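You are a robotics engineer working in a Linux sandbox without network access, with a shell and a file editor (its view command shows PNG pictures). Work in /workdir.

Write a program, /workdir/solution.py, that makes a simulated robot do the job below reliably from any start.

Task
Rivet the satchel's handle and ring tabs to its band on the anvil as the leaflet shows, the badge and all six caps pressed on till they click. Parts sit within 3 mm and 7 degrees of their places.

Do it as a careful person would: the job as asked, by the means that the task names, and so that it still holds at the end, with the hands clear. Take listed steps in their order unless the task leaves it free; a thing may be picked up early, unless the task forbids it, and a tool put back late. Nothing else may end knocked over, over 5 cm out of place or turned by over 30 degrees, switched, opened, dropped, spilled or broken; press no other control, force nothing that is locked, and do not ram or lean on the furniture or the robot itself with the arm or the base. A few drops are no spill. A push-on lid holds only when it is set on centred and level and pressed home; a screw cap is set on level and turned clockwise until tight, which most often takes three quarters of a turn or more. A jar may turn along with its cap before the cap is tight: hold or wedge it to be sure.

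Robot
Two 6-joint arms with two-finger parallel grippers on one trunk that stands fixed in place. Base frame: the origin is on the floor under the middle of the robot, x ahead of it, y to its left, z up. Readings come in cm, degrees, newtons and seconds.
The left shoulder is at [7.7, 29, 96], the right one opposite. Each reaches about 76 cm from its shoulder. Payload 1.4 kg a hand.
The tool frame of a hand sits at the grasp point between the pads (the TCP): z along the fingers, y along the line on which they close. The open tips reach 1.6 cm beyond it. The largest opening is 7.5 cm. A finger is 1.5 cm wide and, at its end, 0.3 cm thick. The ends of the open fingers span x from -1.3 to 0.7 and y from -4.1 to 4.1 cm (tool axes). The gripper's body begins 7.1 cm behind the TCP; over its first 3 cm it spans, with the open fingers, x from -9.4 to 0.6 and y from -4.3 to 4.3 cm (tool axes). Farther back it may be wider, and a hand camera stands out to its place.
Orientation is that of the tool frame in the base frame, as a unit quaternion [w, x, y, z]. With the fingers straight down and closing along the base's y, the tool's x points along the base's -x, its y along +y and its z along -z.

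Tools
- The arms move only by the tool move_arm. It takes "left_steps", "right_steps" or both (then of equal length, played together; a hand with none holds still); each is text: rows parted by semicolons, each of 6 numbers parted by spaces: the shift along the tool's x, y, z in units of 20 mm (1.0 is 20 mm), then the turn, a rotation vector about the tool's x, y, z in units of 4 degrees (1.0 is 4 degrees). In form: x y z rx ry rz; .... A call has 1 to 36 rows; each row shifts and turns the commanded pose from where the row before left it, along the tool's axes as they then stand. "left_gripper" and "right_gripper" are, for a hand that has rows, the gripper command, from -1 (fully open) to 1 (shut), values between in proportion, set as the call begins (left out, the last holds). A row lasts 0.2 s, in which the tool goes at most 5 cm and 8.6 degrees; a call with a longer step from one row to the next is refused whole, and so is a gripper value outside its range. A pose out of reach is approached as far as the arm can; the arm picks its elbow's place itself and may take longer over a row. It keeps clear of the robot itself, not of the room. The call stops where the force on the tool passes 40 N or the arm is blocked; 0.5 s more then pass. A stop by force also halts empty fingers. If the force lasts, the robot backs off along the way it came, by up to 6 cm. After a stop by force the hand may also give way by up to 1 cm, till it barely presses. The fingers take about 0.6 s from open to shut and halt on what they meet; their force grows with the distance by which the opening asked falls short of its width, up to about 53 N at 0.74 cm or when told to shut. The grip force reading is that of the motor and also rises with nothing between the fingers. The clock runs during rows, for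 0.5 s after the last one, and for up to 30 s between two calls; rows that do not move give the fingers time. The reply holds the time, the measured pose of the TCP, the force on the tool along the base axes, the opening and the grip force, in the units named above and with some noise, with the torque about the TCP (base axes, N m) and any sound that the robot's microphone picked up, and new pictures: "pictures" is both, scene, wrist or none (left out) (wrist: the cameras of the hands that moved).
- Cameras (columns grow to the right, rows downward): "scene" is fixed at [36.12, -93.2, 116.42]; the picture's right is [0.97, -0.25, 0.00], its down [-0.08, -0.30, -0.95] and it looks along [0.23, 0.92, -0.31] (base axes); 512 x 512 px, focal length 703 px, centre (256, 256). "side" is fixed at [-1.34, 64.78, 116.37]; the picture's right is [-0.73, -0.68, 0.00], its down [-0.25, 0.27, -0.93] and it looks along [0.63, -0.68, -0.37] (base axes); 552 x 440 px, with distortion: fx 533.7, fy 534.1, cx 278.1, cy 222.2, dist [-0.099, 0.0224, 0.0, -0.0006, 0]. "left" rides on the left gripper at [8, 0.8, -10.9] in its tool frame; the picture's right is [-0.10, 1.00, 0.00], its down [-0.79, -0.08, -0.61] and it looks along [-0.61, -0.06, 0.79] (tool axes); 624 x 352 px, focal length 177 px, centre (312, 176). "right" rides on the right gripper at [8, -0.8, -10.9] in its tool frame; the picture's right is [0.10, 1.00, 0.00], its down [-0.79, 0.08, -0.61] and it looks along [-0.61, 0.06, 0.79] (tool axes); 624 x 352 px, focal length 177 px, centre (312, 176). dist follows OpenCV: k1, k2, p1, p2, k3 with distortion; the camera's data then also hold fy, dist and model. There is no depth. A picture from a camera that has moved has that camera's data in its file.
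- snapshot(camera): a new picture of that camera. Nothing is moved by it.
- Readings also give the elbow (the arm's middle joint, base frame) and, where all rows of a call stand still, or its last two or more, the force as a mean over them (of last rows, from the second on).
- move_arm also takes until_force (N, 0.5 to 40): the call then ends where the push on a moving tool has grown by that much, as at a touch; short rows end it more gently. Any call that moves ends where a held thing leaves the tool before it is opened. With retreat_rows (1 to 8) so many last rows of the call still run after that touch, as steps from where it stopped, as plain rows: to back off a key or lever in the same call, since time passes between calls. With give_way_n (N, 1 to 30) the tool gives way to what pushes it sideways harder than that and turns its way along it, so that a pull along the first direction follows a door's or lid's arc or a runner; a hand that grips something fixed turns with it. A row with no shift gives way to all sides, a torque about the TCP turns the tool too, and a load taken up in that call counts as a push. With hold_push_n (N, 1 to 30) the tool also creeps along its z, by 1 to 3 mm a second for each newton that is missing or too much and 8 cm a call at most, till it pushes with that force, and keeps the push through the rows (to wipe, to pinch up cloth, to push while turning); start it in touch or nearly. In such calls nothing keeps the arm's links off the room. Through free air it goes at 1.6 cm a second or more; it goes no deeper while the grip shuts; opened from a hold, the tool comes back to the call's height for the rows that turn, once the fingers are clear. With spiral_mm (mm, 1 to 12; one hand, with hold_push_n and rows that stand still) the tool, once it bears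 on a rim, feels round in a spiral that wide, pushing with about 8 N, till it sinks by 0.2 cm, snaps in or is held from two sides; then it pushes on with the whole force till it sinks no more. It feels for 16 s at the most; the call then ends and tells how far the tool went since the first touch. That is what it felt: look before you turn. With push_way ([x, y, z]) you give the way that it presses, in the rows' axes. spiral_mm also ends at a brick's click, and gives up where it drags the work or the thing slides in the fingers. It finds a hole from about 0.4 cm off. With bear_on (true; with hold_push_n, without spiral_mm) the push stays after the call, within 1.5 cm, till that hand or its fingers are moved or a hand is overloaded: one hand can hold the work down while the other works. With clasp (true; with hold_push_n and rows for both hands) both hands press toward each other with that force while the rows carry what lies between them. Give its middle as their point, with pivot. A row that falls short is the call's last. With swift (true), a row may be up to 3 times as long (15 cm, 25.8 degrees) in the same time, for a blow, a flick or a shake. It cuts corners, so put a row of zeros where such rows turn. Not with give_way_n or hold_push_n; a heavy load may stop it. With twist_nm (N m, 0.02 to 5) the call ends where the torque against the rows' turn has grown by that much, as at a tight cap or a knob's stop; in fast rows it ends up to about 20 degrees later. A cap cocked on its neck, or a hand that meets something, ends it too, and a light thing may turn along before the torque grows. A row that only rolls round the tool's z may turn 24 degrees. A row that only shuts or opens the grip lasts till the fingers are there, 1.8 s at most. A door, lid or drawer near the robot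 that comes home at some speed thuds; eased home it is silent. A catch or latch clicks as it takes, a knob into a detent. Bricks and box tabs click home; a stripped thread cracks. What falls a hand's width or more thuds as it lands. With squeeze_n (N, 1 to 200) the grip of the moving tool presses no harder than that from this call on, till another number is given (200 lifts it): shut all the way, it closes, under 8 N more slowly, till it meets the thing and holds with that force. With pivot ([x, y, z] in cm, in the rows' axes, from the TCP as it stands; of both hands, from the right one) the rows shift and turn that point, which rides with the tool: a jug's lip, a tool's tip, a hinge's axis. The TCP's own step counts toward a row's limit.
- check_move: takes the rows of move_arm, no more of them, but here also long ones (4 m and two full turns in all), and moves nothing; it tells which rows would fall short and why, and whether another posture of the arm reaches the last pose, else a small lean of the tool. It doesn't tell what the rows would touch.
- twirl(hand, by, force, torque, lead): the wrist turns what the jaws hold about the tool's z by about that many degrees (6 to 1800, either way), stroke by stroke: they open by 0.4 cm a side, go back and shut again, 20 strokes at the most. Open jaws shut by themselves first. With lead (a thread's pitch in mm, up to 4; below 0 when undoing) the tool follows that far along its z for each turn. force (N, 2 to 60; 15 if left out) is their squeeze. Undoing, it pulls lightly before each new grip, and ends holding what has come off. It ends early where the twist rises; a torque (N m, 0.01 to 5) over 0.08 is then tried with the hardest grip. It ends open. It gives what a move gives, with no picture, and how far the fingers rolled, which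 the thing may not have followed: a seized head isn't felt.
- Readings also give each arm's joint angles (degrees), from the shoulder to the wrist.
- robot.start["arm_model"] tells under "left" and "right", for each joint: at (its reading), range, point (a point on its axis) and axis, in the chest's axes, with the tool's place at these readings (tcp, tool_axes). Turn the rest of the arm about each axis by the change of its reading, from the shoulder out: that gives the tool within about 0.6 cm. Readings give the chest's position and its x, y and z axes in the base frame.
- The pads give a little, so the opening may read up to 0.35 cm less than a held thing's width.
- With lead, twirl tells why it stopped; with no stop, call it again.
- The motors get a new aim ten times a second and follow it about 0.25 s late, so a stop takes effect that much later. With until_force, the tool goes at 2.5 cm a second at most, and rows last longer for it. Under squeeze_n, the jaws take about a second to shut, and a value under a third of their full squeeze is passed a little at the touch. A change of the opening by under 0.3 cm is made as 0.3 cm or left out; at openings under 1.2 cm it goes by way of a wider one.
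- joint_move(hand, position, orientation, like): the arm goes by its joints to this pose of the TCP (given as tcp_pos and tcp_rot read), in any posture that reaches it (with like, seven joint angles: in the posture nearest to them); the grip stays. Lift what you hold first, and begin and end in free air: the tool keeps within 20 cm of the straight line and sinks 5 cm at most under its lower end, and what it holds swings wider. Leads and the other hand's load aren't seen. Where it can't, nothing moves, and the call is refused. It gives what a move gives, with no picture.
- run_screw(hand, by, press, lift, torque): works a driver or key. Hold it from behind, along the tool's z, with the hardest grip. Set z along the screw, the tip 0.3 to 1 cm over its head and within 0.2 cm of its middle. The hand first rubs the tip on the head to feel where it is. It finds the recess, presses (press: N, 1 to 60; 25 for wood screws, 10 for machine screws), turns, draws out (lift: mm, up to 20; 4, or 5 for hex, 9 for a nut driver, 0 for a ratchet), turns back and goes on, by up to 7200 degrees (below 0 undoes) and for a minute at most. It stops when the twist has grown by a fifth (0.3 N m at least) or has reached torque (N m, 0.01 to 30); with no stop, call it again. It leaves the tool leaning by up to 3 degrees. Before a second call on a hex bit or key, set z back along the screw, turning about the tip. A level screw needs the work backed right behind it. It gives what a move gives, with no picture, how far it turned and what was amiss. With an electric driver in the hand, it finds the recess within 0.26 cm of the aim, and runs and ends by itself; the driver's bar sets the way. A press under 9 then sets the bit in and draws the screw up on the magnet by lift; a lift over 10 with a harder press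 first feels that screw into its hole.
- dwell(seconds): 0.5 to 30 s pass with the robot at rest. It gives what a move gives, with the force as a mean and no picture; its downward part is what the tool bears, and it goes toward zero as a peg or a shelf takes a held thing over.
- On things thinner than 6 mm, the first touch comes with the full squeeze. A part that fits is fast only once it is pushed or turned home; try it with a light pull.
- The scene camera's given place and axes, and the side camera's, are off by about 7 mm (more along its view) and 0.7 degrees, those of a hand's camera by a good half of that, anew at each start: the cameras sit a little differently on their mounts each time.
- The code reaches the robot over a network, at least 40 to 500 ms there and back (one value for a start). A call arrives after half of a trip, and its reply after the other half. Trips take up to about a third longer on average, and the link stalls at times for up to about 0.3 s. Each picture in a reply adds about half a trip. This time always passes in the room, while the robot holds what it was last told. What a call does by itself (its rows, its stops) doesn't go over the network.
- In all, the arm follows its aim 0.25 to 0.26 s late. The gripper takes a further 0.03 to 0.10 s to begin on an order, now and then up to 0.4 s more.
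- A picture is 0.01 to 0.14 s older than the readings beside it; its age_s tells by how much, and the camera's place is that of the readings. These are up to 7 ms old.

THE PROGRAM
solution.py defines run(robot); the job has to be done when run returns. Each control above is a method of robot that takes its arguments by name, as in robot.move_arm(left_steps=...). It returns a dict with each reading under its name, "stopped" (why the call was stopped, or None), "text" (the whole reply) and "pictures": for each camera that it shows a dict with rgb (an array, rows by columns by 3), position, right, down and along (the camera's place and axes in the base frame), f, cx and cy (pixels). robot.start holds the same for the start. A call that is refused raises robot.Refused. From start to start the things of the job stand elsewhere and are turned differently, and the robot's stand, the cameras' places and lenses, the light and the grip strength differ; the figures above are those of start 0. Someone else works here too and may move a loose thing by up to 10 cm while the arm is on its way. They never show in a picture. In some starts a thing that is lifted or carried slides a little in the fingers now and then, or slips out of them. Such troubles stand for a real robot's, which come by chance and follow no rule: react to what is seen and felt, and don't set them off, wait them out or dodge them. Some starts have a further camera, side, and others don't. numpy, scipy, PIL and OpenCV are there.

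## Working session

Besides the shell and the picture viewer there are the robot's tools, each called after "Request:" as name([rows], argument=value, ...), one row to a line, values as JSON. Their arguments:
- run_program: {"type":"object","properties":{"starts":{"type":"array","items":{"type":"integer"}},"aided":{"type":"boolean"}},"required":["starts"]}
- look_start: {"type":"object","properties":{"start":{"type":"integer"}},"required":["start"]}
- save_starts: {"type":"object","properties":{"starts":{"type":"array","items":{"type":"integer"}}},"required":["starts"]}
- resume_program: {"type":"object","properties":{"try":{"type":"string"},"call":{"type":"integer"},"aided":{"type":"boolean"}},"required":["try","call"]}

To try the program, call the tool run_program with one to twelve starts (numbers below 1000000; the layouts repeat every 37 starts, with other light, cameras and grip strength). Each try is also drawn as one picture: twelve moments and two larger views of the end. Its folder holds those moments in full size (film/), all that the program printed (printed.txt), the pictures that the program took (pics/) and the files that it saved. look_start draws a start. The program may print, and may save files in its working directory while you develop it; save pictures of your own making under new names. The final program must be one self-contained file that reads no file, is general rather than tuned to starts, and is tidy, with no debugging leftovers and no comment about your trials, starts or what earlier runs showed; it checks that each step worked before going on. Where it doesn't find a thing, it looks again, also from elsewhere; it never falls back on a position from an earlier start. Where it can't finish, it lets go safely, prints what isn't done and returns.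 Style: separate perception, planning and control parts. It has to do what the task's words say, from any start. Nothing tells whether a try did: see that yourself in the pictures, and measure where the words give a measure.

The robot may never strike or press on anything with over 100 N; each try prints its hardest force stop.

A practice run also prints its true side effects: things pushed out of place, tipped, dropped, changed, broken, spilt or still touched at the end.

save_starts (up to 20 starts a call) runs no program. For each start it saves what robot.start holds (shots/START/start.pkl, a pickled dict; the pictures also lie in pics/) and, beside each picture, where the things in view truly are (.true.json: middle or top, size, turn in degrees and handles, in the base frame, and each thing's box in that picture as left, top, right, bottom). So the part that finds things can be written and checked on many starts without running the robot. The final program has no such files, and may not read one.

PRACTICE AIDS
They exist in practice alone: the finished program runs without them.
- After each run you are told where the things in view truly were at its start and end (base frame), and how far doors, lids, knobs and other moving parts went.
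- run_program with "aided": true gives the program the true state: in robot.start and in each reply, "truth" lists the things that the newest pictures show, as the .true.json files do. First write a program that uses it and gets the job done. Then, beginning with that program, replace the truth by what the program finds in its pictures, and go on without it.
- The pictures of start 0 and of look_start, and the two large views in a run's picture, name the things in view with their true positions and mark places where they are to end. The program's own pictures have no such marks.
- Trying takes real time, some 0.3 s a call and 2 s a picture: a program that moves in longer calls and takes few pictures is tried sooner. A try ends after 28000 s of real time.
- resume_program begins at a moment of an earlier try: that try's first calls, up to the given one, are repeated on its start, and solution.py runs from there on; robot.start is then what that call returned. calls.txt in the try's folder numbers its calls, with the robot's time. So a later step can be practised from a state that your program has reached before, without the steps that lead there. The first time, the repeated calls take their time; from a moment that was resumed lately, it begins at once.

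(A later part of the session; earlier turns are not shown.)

```bash
cd /workdir && wc -l src/*.py dev/*.py && cat mk.sh && cat src/10_geometry.py src/20_camera.py src/21_shapes.py src/22_parts.py
```

```text
   177 src/10_geometry.py
   344 src/20_camera.py
   195 src/21_shapes.py
    74 src/22_parts.py
   362 src/23_find.py
    18 src/24_scene.py
    78 src/25_scene.py
   137 src/26_survey.py
   332 src/30_plan.py
   195 src/40_arm.py
   330 src/50_hands.py
   308 src/60_job.py
     9 dev/asm.py
    57 dev/base.py
    80 dev/cal.py
    48 dev/closeups.py
    19 dev/dbg.py
    40 dev/dims.py
    19 dev/explore.py
    54 dev/harness.py
    23 dev/hop.py
    21 dev/kin.py
    12 dev/lint.py
    15 dev/mont.py
    68 dev/off.py
   159 dev/old_job.py
    68 dev/old_parts.py
    46 dev/rect.py
    94 dev/sfm.py
     3 dev/sub.py
    12 dev/sum.py
    11 dev/survey1.py
    20 dev/trunk.py
    20 dev/util.py
    28 dev/x1.py
     7 dev/x2.py
    14 dev/x3.py
    21 dev/x4.py
     9 dev/x5.py
    16 dev/x6.py
    26 dev/x7.py
    30 dev/x8.py
    72 dev/xlib.py
  3671 total
#!/bin/sh
cd /workdir; cat src/*.py dev/harness.py dev/dbg.py "$@" > solution.py; python3 -m py_compile solution.py
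python3 dev/lint.py solution.py
"""Rivets a satchel's handle and ring tabs to its band on the anvil.

The file has four parts: geometry, perception, planning and control; the job at the end ties
them together. Lengths are in cm, angles in degrees, and poses are 4 x 4 matrices.
"""
import collections
import contextlib
import functools
import heapq
import itertools

import cv2
import numpy as np
from scipy.linalg import block_diag
from scipy.spatial import ConvexHull
from scipy.spatial.transform import Rotation


class Trouble(Exception):
    """A step did not work, but may when it is tried again."""


# =============================================================================================
# Geometry
# =============================================================================================

X, Y, Z = np.eye(3)


def norm(v):
    return np.linalg.norm(v, axis=-1)


def dot(a, b):
    return np.sum(a * b, -1)


def unit(v):
    return v / np.maximum(norm(v), 1e-12)[..., None]


def wrap(angle, period=360.0):
    return (angle + period / 2) % period - period / 2


def heading(v):
    return np.degrees(np.arctan2(v[1], v[0]))


def angle_between(a, b):
    return np.degrees(np.arctan2(norm(np.cross(a, b)), np.dot(a, b)))


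def pose(place=(0, 0, 0), turn=(0, 0, 0)):
    """The pose with this origin and this rotation vector."""
    matrix = np.eye(4)
    matrix[:3, :3] = cv2.Rodrigues(np.radians(np.asarray(turn, float)))[0]
    matrix[:3, 3] = place
    return matrix


def frame(place, x, y, z):
    matrix = np.eye(4)
    matrix[:3] = np.column_stack([x, y, z, place])
    return matrix


def inverse(matrix):
    result = np.eye(4)
    result[:3, :3] = matrix[:3, :3].T
    result[:3, 3] = -matrix[:3, 3] @ matrix[:3, :3]
    return result


def apply(matrix, points):
    return np.asarray(points) @ matrix[:3, :3].T + matrix[:3, 3]


def turn_of(matrix):
    return Rotation.from_matrix(matrix[..., :3, :3]).as_rotvec(degrees=True)


def tilt_of(matrix):
    return angle_between(matrix[:3, 2], Z)


def shifted(matrix, shift):
    return pose(shift) @ matrix


def nudged(matrix, twist):
    """The pose shifted by twist[:3] and turned about its own origin by twist[3:], in outer axes."""
    result = pose(turn=twist[3:]) @ matrix
    result[:3, 3] = matrix[:3, 3] + twist[:3]
    return result


def twist_between(start, end):
    """The twist that nudges start to end."""
    return np.r_[end[:3, 3] - start[:3, 3], turn_of(end @ inverse(start))]


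def levelled(matrix, like):
    """The pose with the height and the tilt of another."""
    return nudged(like, twist_between(like, matrix) * [1, 1, 0, 0, 0, 1])


def pointing(place, yaw, tilt=0.0, lean=0.0):
    """A tool pose with the fingers down, tilted towards the heading yaw and leaning sideways."""
    return pose(place, yaw * Z) @ pose(turn=-lean * X) @ pose(turn=(180 - tilt) * Y)


class Kinematics:
    """The joints of one arm, as its readings describe them."""

    LIMITS = np.array([[-148, 173], [-88, 118], [14, 175], [-88, 88], [2, 178], [-118, 118]])
    SHOULDER, UPPER_ARM, FOREARM, WRIST, FLANGE = 2.0, 26.4, (24.5, 6.0), 7.4, (4.4, 16.63)
    LEDGE = (9.5, -10.3)  # the x and z of its edge, from the arm's base

    def __init__(self, hand, chest):
        self.sign = 1 if hand == "right" else -1
        self.base = np.asarray(chest) + [6.0, -30.0 * self.sign, 0]

    def chain(self, joints):
        """The tool's pose, and each joint's axis and a point on it."""
        links = [((0, 0, 0), self.sign * Z, 0), (self.SHOULDER * X, Y, 0),
                 (self.UPPER_ARM * Z, Y, 90), ((self.FOREARM[0], 0, self.FOREARM[1]), Y, 90),
                 (-self.WRIST * Z, -self.sign * X, 90), ((0, 0, 0), -self.sign * Z, 0)]
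        link, axes, points = pose(self.base), [], []
        for (offset, axis, zero), angle in zip(links, joints):
            link = link @ pose(offset, axis * (angle - zero))
            axes.append(link[:3, :3] @ axis)
            points.append(link[:3, 3])
        tool = link @ pose((-self.FLANGE[0], 0, -self.FLANGE[1]), 180 * Y)
        return tool, np.array(axes), np.array(points)

    def tool(self, joints):
        return self.chain(joints)[0]

    def joints(self, tool):
        """The joint angles for one or many tool poses; with the arm stretched out if too far."""
        x, _, z, place = np.moveaxis(tool[..., :3, :], -1, 0)
        wrist = place - self.FLANGE[0] * x - self.FLANGE[1] * z - self.base
        swing = np.arctan2(wrist[..., 1], wrist[..., 0])
        out = np.stack([np.cos(swing), np.sin(swing), 0 * swing], -1)
        pitch = np.arctan2(dot(z, out), z[..., 2]) % (2 * np.pi)
        lean = np.arcsin(np.clip(z[..., 1] * out[..., 0] - z[..., 0] * out[..., 1], -1, 1))
        back = np.cos(pitch)[..., None] * out - np.sin(pitch)[..., None] * Z
        roll = np.arctan2(dot(np.cross(back, x), z), dot(back, x))
        u = dot(wrist, out) - self.SHOULDER - self.WRIST * np.sin(pitch)
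        v = wrist[..., 2] - self.WRIST * np.cos(pitch)
        a, b = self.UPPER_ARM, np.hypot(*self.FOREARM)
        bend = np.arccos(np.clip((u * u + v * v - a * a - b * b) / (2 * a * b), -1, 1))
        lift = np.arctan2(u, v) - np.arctan2(b * np.sin(bend), a + b * np.cos(bend))
        elbow = bend + np.arctan2(self.FOREARM[1], self.FOREARM[0])
        return np.degrees(np.stack([self.sign * swing, lift, elbow, pitch - lift - elbow,
                                    np.pi / 2 - self.sign * lean, self.sign * roll], -1))

    def margins(self, joints):
        """How far each joint is from its limits."""
        return np.minimum(joints - self.LIMITS[:, 0], self.LIMITS[:, 1] - joints)

    def trunk_gap(self, tool):
        """How far the camera, the gripper and the fingers are from the ledge at the trunk's front."""
        balls = np.array([(8.8, -0.8 * self.sign, -12.2, 1), (-4.2, 0, -8.3, 1), (-1, 0, -1.4, 1)])
        beyond = balls @ tool[..., [0, 2], :].swapaxes(-1, -2) - self.base[[0, 2]] - self.LEDGE
        return np.min(norm(np.maximum(beyond, 0)) + np.minimum(beyond.max(-1), 0) - [2, 8.3, 3.6], -1)

    def loads(self, joints):
        """The torque of the arm's own weight on each joint, in N m."""
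        tool, axes, points = self.chain(joints)
        masses = np.array([0, 1.2, 1.0, 0.45, 0.4, 0.7])
        centres = np.array([points[0], points[1:3].mean(0), points[2:4].mean(0), points[3],
                            points[4], points[4] + 7 * tool[:3, 2]])
        beyond = np.triu(np.ones((6, 6))) * masses
        levers = beyond @ centres - beyond.sum(1)[:, None] * points
        return 0.0981 * (axes[:, 1] * levers[:, 0] - axes[:, 0] * levers[:, 1])


# =============================================================================================
# Perception
# =============================================================================================

TABLE = 74.0
FINGER_END = 1.6


class Eye:
    """The camera of one hand, and what is known of how its true pose differs from the read one.

    The differences are joint offsets, the joints' sag under the arm's weight, the camera's seat
    on its mount, and a shift of the whole arm.
    """

    SPREAD = np.r_[0.4, 0.8, 0.7, 2, 1.5, 2.5, 0.04, 0.07, 0.3, 0.5, [0.08] * 3, [0.2] * 3, 1, 0.4, 0.4]
    SAG = np.array([0.06, 0.08, 0.3, 0.7])  # degrees per N m

    def __init__(self, hand, start):
        self.hand = hand
        self.kinematics = Kinematics(hand, start["chest position"])
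        self.grip = inverse(read_camera(start["pictures"][hand])) @ read_tool(start, hand)  # in the camera's axes
        self.errors = np.zeros(len(self.SPREAD))
        self.lash = np.zeros(6)  # how far the joints trail their motors at present
        self.bench, self.white = pose((45, 0, TABLE)), None  # where to take the table's colour, and the last one

    def bend(self, joints):
        """How far the true joint angles are from the read ones."""
        sag = (self.SAG + self.errors[6:10]) * self.kinematics.loads(joints)[1:5]
        return self.errors[:6] + np.r_[0, sag, 0]

    def seat(self):
        return inverse(self.grip) @ pose(self.errors[10:13], self.errors[13:16])

    def camera(self, joints, slack=0):
        """The true camera pose, and how it is nudged by each joint and by each of the errors."""
        tool, axes, points = self.kinematics.chain(joints + self.bend(joints) + slack)
        camera = tool @ self.seat()
        by_joint = np.c_[np.radians(np.cross(axes, camera[:3, 3] - points)), axes].T
        by_sag = by_joint[:, 1:5] * self.kinematics.loads(joints)[1:5]
        by_errors = np.c_[by_joint, by_sag, np.kron(np.eye(2), camera[:3, :3]), np.eye(6, 3)]
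        return shifted(camera, self.errors[16:]), by_joint, by_errors

    def fingers(self, joints):
        """The true pose of the fingers at these joint readings."""
        tool = self.kinematics.tool(joints + self.bend(joints))
        return shifted(tool @ self.seat() @ self.grip, self.errors[16:])

    def joints_for(self, fingers):
        """The joint readings at which the fingers truly have this pose."""
        tool = shifted(fingers, -self.errors[16:]) @ inverse(self.seat() @ self.grip)
        true = self.kinematics.joints(tool)
        return true - self.bend(true - self.errors[:6])


def read_tool(reply, hand):
    turn = Rotation.from_quat(np.roll(reply[hand + "_tcp_rot"], -1))
    return pose(reply[hand + "_tcp_pos"], turn.as_rotvec(degrees=True))


def read_camera(picture):
    axes = np.column_stack([picture["right"], picture["down"], picture["along"]])
    return pose(picture["position"], turn_of(axes))


def hull(points):
    return cv2.convexHull(np.asarray(points, np.float32), returnPoints=False)[:, 0]


def fill(mask, outline, value=1):
    corners = np.round(np.clip(outline, -2000, 2000) * 16).astype(np.int32)
    cv2.fillConvexPoly(mask, corners[hull(outline)], value, shift=4)


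def finger_solids(opening):
    """The two fingers in the tool frame, each as a stack of convex pieces."""
    # height above the tip, x of the slanted edge, y of the inner and of the outer face
    sections = [(0, -0.52, 0.0, 0.27), (2.64, -2.77, 0.07, 0.75), (5, -5.03, 0.27, 1.74),
                (6.4, -9.4, 0.3, 2.1), (8.7, -9.4, 0.3, 2.5)]
    return [np.array([(x, side * (opening / 2 + y), FINGER_END - height)
                      for height, edge, *faces in pair for x in (edge, 0.7) for y in faces])
            for pair in zip(sections, sections[1:]) for side in (-1, 1)]


class View:
    """One picture of a hand camera, white-balanced on the table."""

    SLACK = np.array([0.07, 0.04, 0.06, 0.06, 0.07, 0.07])  # how far the joints may be from the model

    def __init__(self, eye, reply):
        picture = reply["pictures"][eye.hand]
        self.eye = eye
        self.focal = picture["f"]
        self.centre = np.array([picture["cx"], picture["cy"]]) - 0.5
        self.opening = reply[eye.hand + "_grip_width"]
        self.joints = eye.kinematics.joints(read_tool(reply, eye.hand)) + eye.lash
        self.slack = np.zeros(6)
        self.update()
        self.raw = picture["rgb"]
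        self.balance()

    def balance(self):
        self.clear = self.beside_gripper()
        self.white = self.table_colour()

    def update(self):
        self.camera, self.by_slack, self.by_errors = self.eye.camera(self.joints, self.slack)

    @property
    def fingers(self):
        return self.camera @ self.eye.grip

    def pixels(self, seen):
        """The pixels of points given in the camera's axes."""
        return seen[..., :2] / np.maximum(seen[..., 2:], 0.5) * self.focal + self.centre

    def project(self, points):
        return self.pixels(apply(inverse(self.camera), points))

    def rays(self, pixels):
        flat = (np.asarray(pixels) - self.centre) / self.focal
        return np.concatenate([flat, np.ones_like(flat[..., :1])], -1) @ self.camera[:3, :3].T

    def on_level(self, pixels, level):
        """The points at this height that the pixels show."""
        rays = self.rays(pixels)
        depth = (level - self.camera[2, 3]) / np.minimum(rays[..., 2:], -1e-3)
        return self.camera[:3, 3] + rays * depth

    def scale(self, points):
        """Pixels per cm at these points."""
        return self.focal / np.maximum((points - self.camera[:3, 3]) @ self.camera[:3, 2], 0.5)

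    def beside_gripper(self, margin=2):
        mask = np.zeros(self.raw.shape[:2], np.uint8)
        body = np.array(list(itertools.product((-9.4, 0.7), (-4.6, 4.6), (-6.8, -10.0))))
        for solid in finger_solids(self.opening) + [body]:
            fill(mask, self.pixels(apply(self.eye.grip, solid)))
        return 1 - cv2.dilate(mask, np.ones((2 * margin + 1,) * 2, np.uint8))

    def table_colour(self):
        """The commonest greyish colour where the table should be."""
        rows, columns = np.nonzero(self.clear[::4, ::4])
        spots = apply(inverse(self.eye.bench), self.on_level(np.c_[columns, rows] * 4.0, TABLE))
        colours = self.raw[rows * 4, columns * 4].astype(np.float32) + 1
        tint = np.log(colours[:, 2] / colours[:, 0])
        keep = np.all(abs(spots - 5 * Y) < (21, 35, np.inf), 1) & (abs(tint - 0.12) < 0.2) & (colours[:, 1] > 55)
        if keep.sum() < 50:
            return np.full(3, 130, np.float32) if self.eye.white is None else self.eye.white
        self.eye.white = np.median(colours[keep], 0)
        return self.eye.white

    def plain(self):
        """The picture without thin light lines, such as stitches."""
        return cv2.morphologyEx(self.raw, cv2.MORPH_OPEN, cv2.getStructuringElement(cv2.MORPH_ELLIPSE, (5, 5)))

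    def values(self, name, pixels, stitched=False):
        return channel(sample(self.plain if stitched else self.raw, pixels) / self.white, name)

    def shows(self, points):
        return sample(self.clear, self.project(points), cv2.INTER_NEAREST) > 0


def channel(colours, name):
    """White-balanced colours as "rgb", "grey", "red", "gold" or "brass"; the table is 1 or 0.
< truncated lines 394-552 >
... in done)
        done.append(view)
        eyes = list({other.eye: 0 for other in done})
        pairs = []
        if marks and len(pixels):
            pairs = match_patterns(view.on_level(pixels, TABLE + 0.5), np.array([m.place for m in marks]),
                                   8.0 if known < 2 else 3.0)
        if pairs:
            adjust(sightings + [sight(view, marks[j], pixels[i]) for i, j in pairs], marks, done, eyes, 4.0, 4)
        for pixel in pixels:
            gaps = [norm(view.project(mark.place) - pixel) for mark in marks]
            if not gaps or min(gaps) > 3 + 0.4 * view.scale(view.on_level(pixel, TABLE)):
                marks.append(Body(None, pose(view.on_level(pixel, TABLE + 0.45)), (5, 5, 0.3, 0, 0, 0)))
                gaps.append(0)
            sightings.append(sight(view, marks[np.argmin(gaps)], pixel))
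        adjust(sightings, marks, done, eyes, 1.0, 2)
    adjust(sightings, marks, done, eyes, 0.7, 4)
    return marks, sightings


# A look names a channel, whether it is high (1), low (-1) or just different (0) inside an
# outline, and whether stitches run beside that.
Look = collections.namedtuple("Look", "channel sign stitched", defaults=[False])
LIGHT, DARK, GOLD, RED, ANY = Look("grey", 1), Look("grey", -1), Look("brass", 1), Look("red", 1), Look("rgb", 0)
BROWN, TAN = Look("grey", -1, True), Look("red", 1, True)


class Piece:
    """A convex piece of a shape; one with no look only hides things."""

    def __init__(self, corners, look=None, solid=True):
        self.corners, self.look = np.array(corners, float), look
        self.planes = np.unique(ConvexHull(self.corners).equations.round(6), axis=0) if solid else None

    def crossed(self, origin, points, margin):
        """How far along each sight line (1 is at the point) it enters the piece; inf if never."""
        gap = -(self.planes[:, :3] @ origin + self.planes[:, 3] - margin)
        rate = (points - origin) @ self.planes[:, :3].T
        share = gap / np.where(abs(rate) < 1e-9, 1e-9, rate)
        enter = np.where(rate <= -1e-9, share, 0).max(1)
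        return np.where(enter < np.where(rate > -1e-9, share, np.inf).min(1), enter, np.inf)


def prism(outline, *levels):
    return np.vstack([np.c_[outline, np.full(len(outline), level)] for level in levels])


def circle(radius, x=0.0, y=0.0, count=16):
    angles = np.arange(count) * 2 * np.pi / count
    return np.c_[np.cos(angles), np.sin(angles)] * radius + [x, y]


def rectangle(half_length, half_width, corner=0.0):
    signs = np.array([(1, 1), (-1, 1), (-1, -1), (1, -1)])
    centres = signs * [half_length - corner, half_width - corner]
    return np.vstack([circle(corner, *centre, count=16 if corner else 1) for centre in centres])


def turned(*profile):
    """The corners of a round piece, from (radius, height) pairs."""
    return np.vstack([prism(circle(radius), level) for radius, level in profile])


def outer_frame(view, body):
    return view.fingers @ body.pose if body.holder is view.eye else body.pose


def hidden(view, points, blockers, margin=0.0):
    """Which of the points lie behind one of the bodies."""
    result, origin = np.zeros(len(points), bool), view.camera[:3, 3]
    for blocker in blockers:
        if blocker.holder in (None, view.eye):
            result |= blocker.shape.hides(outer_frame(view, blocker), origin, points, margin)
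    return result


def outline_samples(view, body, blockers=(), spacing=2.0):
    """Yields each look with the visible points of its outlines, their pixels and outward normals."""
    placed = outer_frame(view, body)
    to_camera = inverse(view.camera) @ placed
    origin = inverse(to_camera)[:3, 3]
    margin = 1.0 / view.scale(placed[:3, 3])
    blockers = [blocker for blocker in blockers if blocker is not body]
    for piece in body.shape.pieces:
        seen = apply(to_camera, piece.corners)
        if piece.look is None or seen[:, 2].min() < 1.5:
            continue
        order = hull(view.pixels(seen))
        corners, seen = piece.corners[order], seen[order]
        sides = np.roll(view.pixels(seen), -1, 0) - view.pixels(seen)
        lengths = np.maximum(norm(sides), 1e-6)
        count = int(np.clip(lengths.sum() / spacing, 10, 700))
        run = (np.arange(count) + 0.5) / count * lengths.sum()
        side = np.searchsorted(np.cumsum(lengths), run)
        after = (side + 1) % len(corners)
        share = 1 - (np.cumsum(lengths)[side] - run) / lengths[side]
        share = share * seen[side, 2] / (share * seen[side, 2] + (1 - share) * seen[after, 2])
        points = corners[side] + share[:, None] * (corners[after] - corners[side])
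        normals = unit(sides[side])[:, ::-1] * [1, -1]
        pixels = view.pixels(apply(to_camera, points))
        keep = np.all([sample(view.clear, pixels + step * normals, cv2.INTER_NEAREST) for step in (-2, 2)], 0)
        if piece.look == GOLD and norm(placed[:3, 3] - view.fingers[:3, 3]) < 6:
            hand = Body(gripper(round(view.opening, 1), False), view.fingers)
            beside = (pixels + step * normals for step in (-0.5, 1.8))
            depths = apply(to_camera, points)[:, 2:] + 0.3
            keep = ~np.any([hidden(view, view.camera[:3, 3] + view.rays(spots) * depths, [hand], 0.03)
                            for spots in beside], 0)
        for other in body.shape.solids:
            if other is not piece and keep.any():
                if other.look == piece.look and piece.planes is not None:
                    keep &= np.isinf(other.crossed(origin, points, 0.5 * margin))
                else:
                    keep &= other.crossed(origin, points, -0.02) > 0.995
        if keep.any():
            nearer = points + 0.4 * unit(origin - points)
            keep &= ~hidden(view, apply(placed, nearer), blockers, min(margin, 0.12))
        if keep.any():
            yield piece.look, points[keep], pixels[keep], normals[keep]


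def contrast(look, inside, outside):
    """How strongly pairs of samples of a channel show an outline with this look."""
    return np.maximum(look.sign * (inside - outside), 0) if look.sign else norm(inside - outside) / np.sqrt(3)


def trace(view, body, reach=2.0, blockers=(), noise=0.6):
    """Finds the body's outlines within about reach pixels of where its pose puts them."""
    steps = np.arange(-np.ceil(reach + 2.5), np.ceil(reach + 2.5) + 0.1, 0.5)
    found = [(np.zeros((0, 3)), np.zeros((0, 2)), np.zeros((0, 2)), np.zeros(0))]
    for look, points, pixels, normals in outline_samples(view, body, blockers):
        spots = pixels[:, None] + steps[:, None] * normals[:, None]
        sideways = normals[:, None, ::-1] * [0.7, -0.7]
        profile = sum(view.values(look.channel, spots + k * sideways, look.stitched) for k in (-1, 0, 1)) / 3
        change = contrast(look, profile[:, :-3], profile[:, 3:])
        offsets = (steps[:-3] + steps[3:]) / 2
        peak = np.argmax(change * np.exp(-0.5 * (offsets / reach) ** 2) * (abs(offsets) <= reach + 0.5), 1)
        near = abs(offsets - offsets[peak, None]) <= 1.6
        strength = np.max(change * near, 1) + 1e-6
        weight = np.maximum(change - 0.5 * strength[:, None], 0) * near + 1e-9
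        shift = weight @ offsets / weight.sum(1)
        found.append((points, normals, pixels + shift[:, None] * normals,
                      np.where(strength > 0.04, noise * np.hypot(1, 0.08 / strength), np.inf)))
    return Sighting(view, body, *map(np.concatenate, zip(*found)))


def match_of(sightings):
    """The share of the outlines that was found where the body's pose puts them."""
    return sum(sighting.hits().sum() for sighting in sightings) / max(sum(len(s.points) for s in sightings), 8)


def belies(view, body, blockers, enough):
    """Whether a view should show enough points of the body's outlines, and most are not there."""
    sighting = trace(view, body, 1.5, blockers)
    print('  belies', len(sighting.points), '%.2f' % match_of([sighting]))  #D
    return len(sighting.points) > enough and match_of([sighting]) < 0.4


def least_match(sightings, body):
    """As match_of, but of the outlines that fix the body along its x or its y, whichever do worse."""
    weights = np.vstack([(sighting.linearise()[2][:, :3] @ body.pose[:3, :2]) ** 2 for sighting in sightings])
    hits = np.concatenate([sighting.hits() for sighting in sightings])
    return np.min(hits @ weights / np.maximum(weights.sum(0), 1e-9))


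def edge_points(corners, spacing=0.3):
    """Points along the edges of a convex piece."""
    solid = ConvexHull(corners)
    points = [corners[solid.vertices]]
    for face, (triangle, neighbours) in enumerate(zip(solid.simplices, solid.neighbors)):
        for opposite, other in enumerate(neighbours):
            if face < other and solid.equations[face, :3] @ solid.equations[other, :3] < 0.999:
                start, end = corners[np.delete(triangle, opposite)]
                points.append(np.linspace(start, end, int(norm(end - start) / spacing) + 2)[1:-1])
    points = np.vstack(points)
    return points[np.unique((points / (0.7 * spacing)).round(), axis=0, return_index=True)[1]]


class Shape:
    """The convex pieces of a kind of thing, in its own frame."""

    def __init__(self, name, pieces):
        self.name, self.pieces = name, pieces
        self.solids = [piece for piece in pieces if piece.planes is not None]
        self.corners = np.vstack([piece.corners for piece in pieces])
        self.outermost = self.corners[ConvexHull(self.corners).vertices]
        self.middle = (self.corners.min(0) + self.corners.max(0)) / 2
        self.radius = norm(self.corners - self.middle).max()
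        self.edges = np.vstack([edge_points(piece.corners) for piece in self.solids])

    def hides(self, placed, origin, points, margin):
        """Which of the points lie behind the shape at this pose, as seen from the origin."""
        start, ends = apply(inverse(placed), origin), apply(inverse(placed), points)
        if norm(np.cross(unit(ends - start), self.middle - start)).min() > self.radius + margin:
            return np.zeros(len(points), bool)
        return np.any([piece.crossed(start, ends, margin) < 1 for piece in self.solids], 0)

    def distance(self, points):
        """Roughly how far the nearest of the points is from the shape; below zero inside it."""
        points = points[np.all((points > self.corners.min(0) - 1.5) & (points < self.corners.max(0) + 1.5), 1)]
        return min((points @ piece.planes[:, :3].T + piece.planes[:, 3]).max(1).min(initial=1.5)
                   for piece in self.solids)


def holes(places, radius, level, look):
    return [Piece(prism(circle(radius, x), level), look, solid=False) for x in places]


def tube(path, radii, look):
    """A bent tube along a path in the x-z plane."""
    normals = unit(np.gradient(path, axis=0, edge_order=2)) @ [[0, 0, 1], [-1, 0, 0]]
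    rings = [(x, 0, z) + circle(radius, count=12) @ [Y, normal]
             for (x, z), normal, radius in zip(path, normals, radii)]
    return [Piece(np.vstack(pair), look) for pair in zip(rings, rings[1:])]


# The things of the job, each with its origin in the middle of its underside.
POST_PLACES = np.array([-12.1, -9.6, -7.5, 7.5, 9.6, 12.1])  # along the anvil
ANVIL_PLATE, ANVIL_TOP, BLOCK_TOP, RACK_TOP, STAND_TOP = 0.8, 2.6, 1.2, 2.0, 1.4
DIMPLE_DEPTH, POST_HEAD, POST_LENGTH, PIN_LENGTH = 0.2, 0.15, 1.55, 0.3
STRIP_THICKNESS, BAND_THICKNESS, FOOT_THICKNESS = 0.15, 0.3, 0.35
RING = 1.58  # from a tab's hole, which is its origin, to its ring

ANVIL = Shape("anvil", [
    Piece(prism(rectangle(14.87, 3.19, 0.1), 0, 0.6), DARK),
    Piece(prism(rectangle(14.09, 1.12), 0.6, 2.5)),
    Piece(prism(rectangle(14.09, 1.12, 0.15), 2.5), LIGHT, solid=False),
    *(Piece(prism(circle(0.36, x, y), 0.9), LIGHT, solid=False) for x in (-13.6, 13.6) for y in (-2.2, 2.2))])
BLOCK = Shape("rivet block", [Piece(prism(rectangle(6, 8, 0.2), 0, BLOCK_TOP), RED)])
RACK = Shape("rack", [
    Piece(prism(rectangle(8.9, 6.5), 0, 0.55), RED),
    *(Piece(prism(rectangle(0.45, 6.2) + (x, 0), 0.55, RACK_TOP), ANY) for x in (-5.55, 5.55))])
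STAND = Shape("badge stand", [
    Piece(prism(rectangle(2.41, 1.81), 0, 0.37), RED), Piece(prism(rectangle(0.6, 0.5), 0.37, STAND_TOP))])
STRIP = Shape("strip", [
    Piece(prism(rectangle(13.4, 1.39, 0.6), 0, STRIP_THICKNESS), ANY),
    *holes(POST_PLACES, 0.285, STRIP_THICKNESS, ANY)])
BAND = Shape("band", [
    Piece(prism(rectangle(14.2, 2.03, 1.05), 0, BAND_THICKNESS), TAN),
    *holes(POST_PLACES, 0.28, BAND_THICKNESS, DARK), *holes((-1.1, 1.1), 0.2, BAND_THICKNESS, DARK)])
BADGE = Shape("badge", [
    Piece(np.vstack([prism(circle(1, count=24) * (1.98, 0.89), 0, 0.38), prism(circle(1, count=24) * (1.7, 0.7), 0.55)])),
    Piece(prism(circle(1, count=4) * (1.33, 0.525), 0.56), DARK, solid=False),
    *(Piece(prism(circle(0.12, x, count=6), -PIN_LENGTH, 0)) for x in (-1.1, 1.1))])
POST = Shape("post", [
    Piece(turned((0.53, 0), (0.53, POST_HEAD)), GOLD),
    Piece(turned((0.18, 0.05), (0.18, 1.36), (0.11, POST_LENGTH)), GOLD)])
CAP = Shape("cap", [Piece(turned((0.57, 0), (0.57, 0.65), (0.48, 0.8), (0.3, 0.89), (0.05, 0.93)), GOLD)])
ROUND = (POST, CAP)


def handle_pieces():
    run = np.linspace(-1, 1, 15)
    swell = np.cos(run * np.pi / 2)
    path = np.c_[6.26 * run + 0.49 * np.sin(run * np.pi), 4.46 * swell]
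    feet = [Piece(prism(rectangle(2.49, 1.17, 0.6) + (x, 0), 0, FOOT_THICKNESS), BROWN) for x in (-8.09, 8.09)]
    return [*feet, *holes(POST_PLACES[1:5], 0.28, FOOT_THICKNESS, ANY), *tube(path, 0.475 + 0.385 * swell, BROWN)]


def tab_pieces():
    bow = np.radians(np.linspace(0, 180, 9))
    path = np.vstack([(1.33, 0.41), np.c_[1.33 * np.cos(bow), 1.53 + 1.3 * np.sin(bow)], (-1.33, 0.41)])
    ring = [Piece(apply(pose(RING * X, 90 * Z), piece.corners), GOLD) for piece in tube(path, [0.17] * 11, GOLD)]
    roll = Piece(apply(pose((RING, 0, 0.43), 90 * X), prism(circle(0.43), -1, 1)), BROWN)
    plate = Piece(prism(rectangle(1.26, 1.0, 0.4) + (0.34, 0), 0, FOOT_THICKNESS), BROWN)
    return [plate, *holes([0], 0.28, FOOT_THICKNESS, ANY), roll, *ring]


TALL = HANDLE, TAB = Shape("handle", handle_pieces()), Shape("ring tab", tab_pieces())


@functools.cache
def gripper(opening, with_camera=True):
    """The gripper in the tool frame."""
    body = list(itertools.product((-9.4, 1.0), (-4.6, 4.6), (-7.1, -16)))
    camera = list(itertools.product((7.6, 10.0), (-2.0, 2.0), (-10.4, -13.6)))
    return Shape("gripper", [Piece(corners) for corners in finger_solids(opening) + [body] + [camera] * with_camera])


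def filled(hand):
    """A gripper with the room between its fingers counted as part of it."""
    *fingers, body, camera = hand.pieces
    return Shape(hand.name, [Piece(np.vstack([a.corners, b.corners])) for a, b in zip(fingers[::2], fingers[1::2])]
                 + [body, camera])


LOOKING = 5.0  # the opening of a hand that only looks
LOOKING_HAND = filled(gripper(LOOKING))
```

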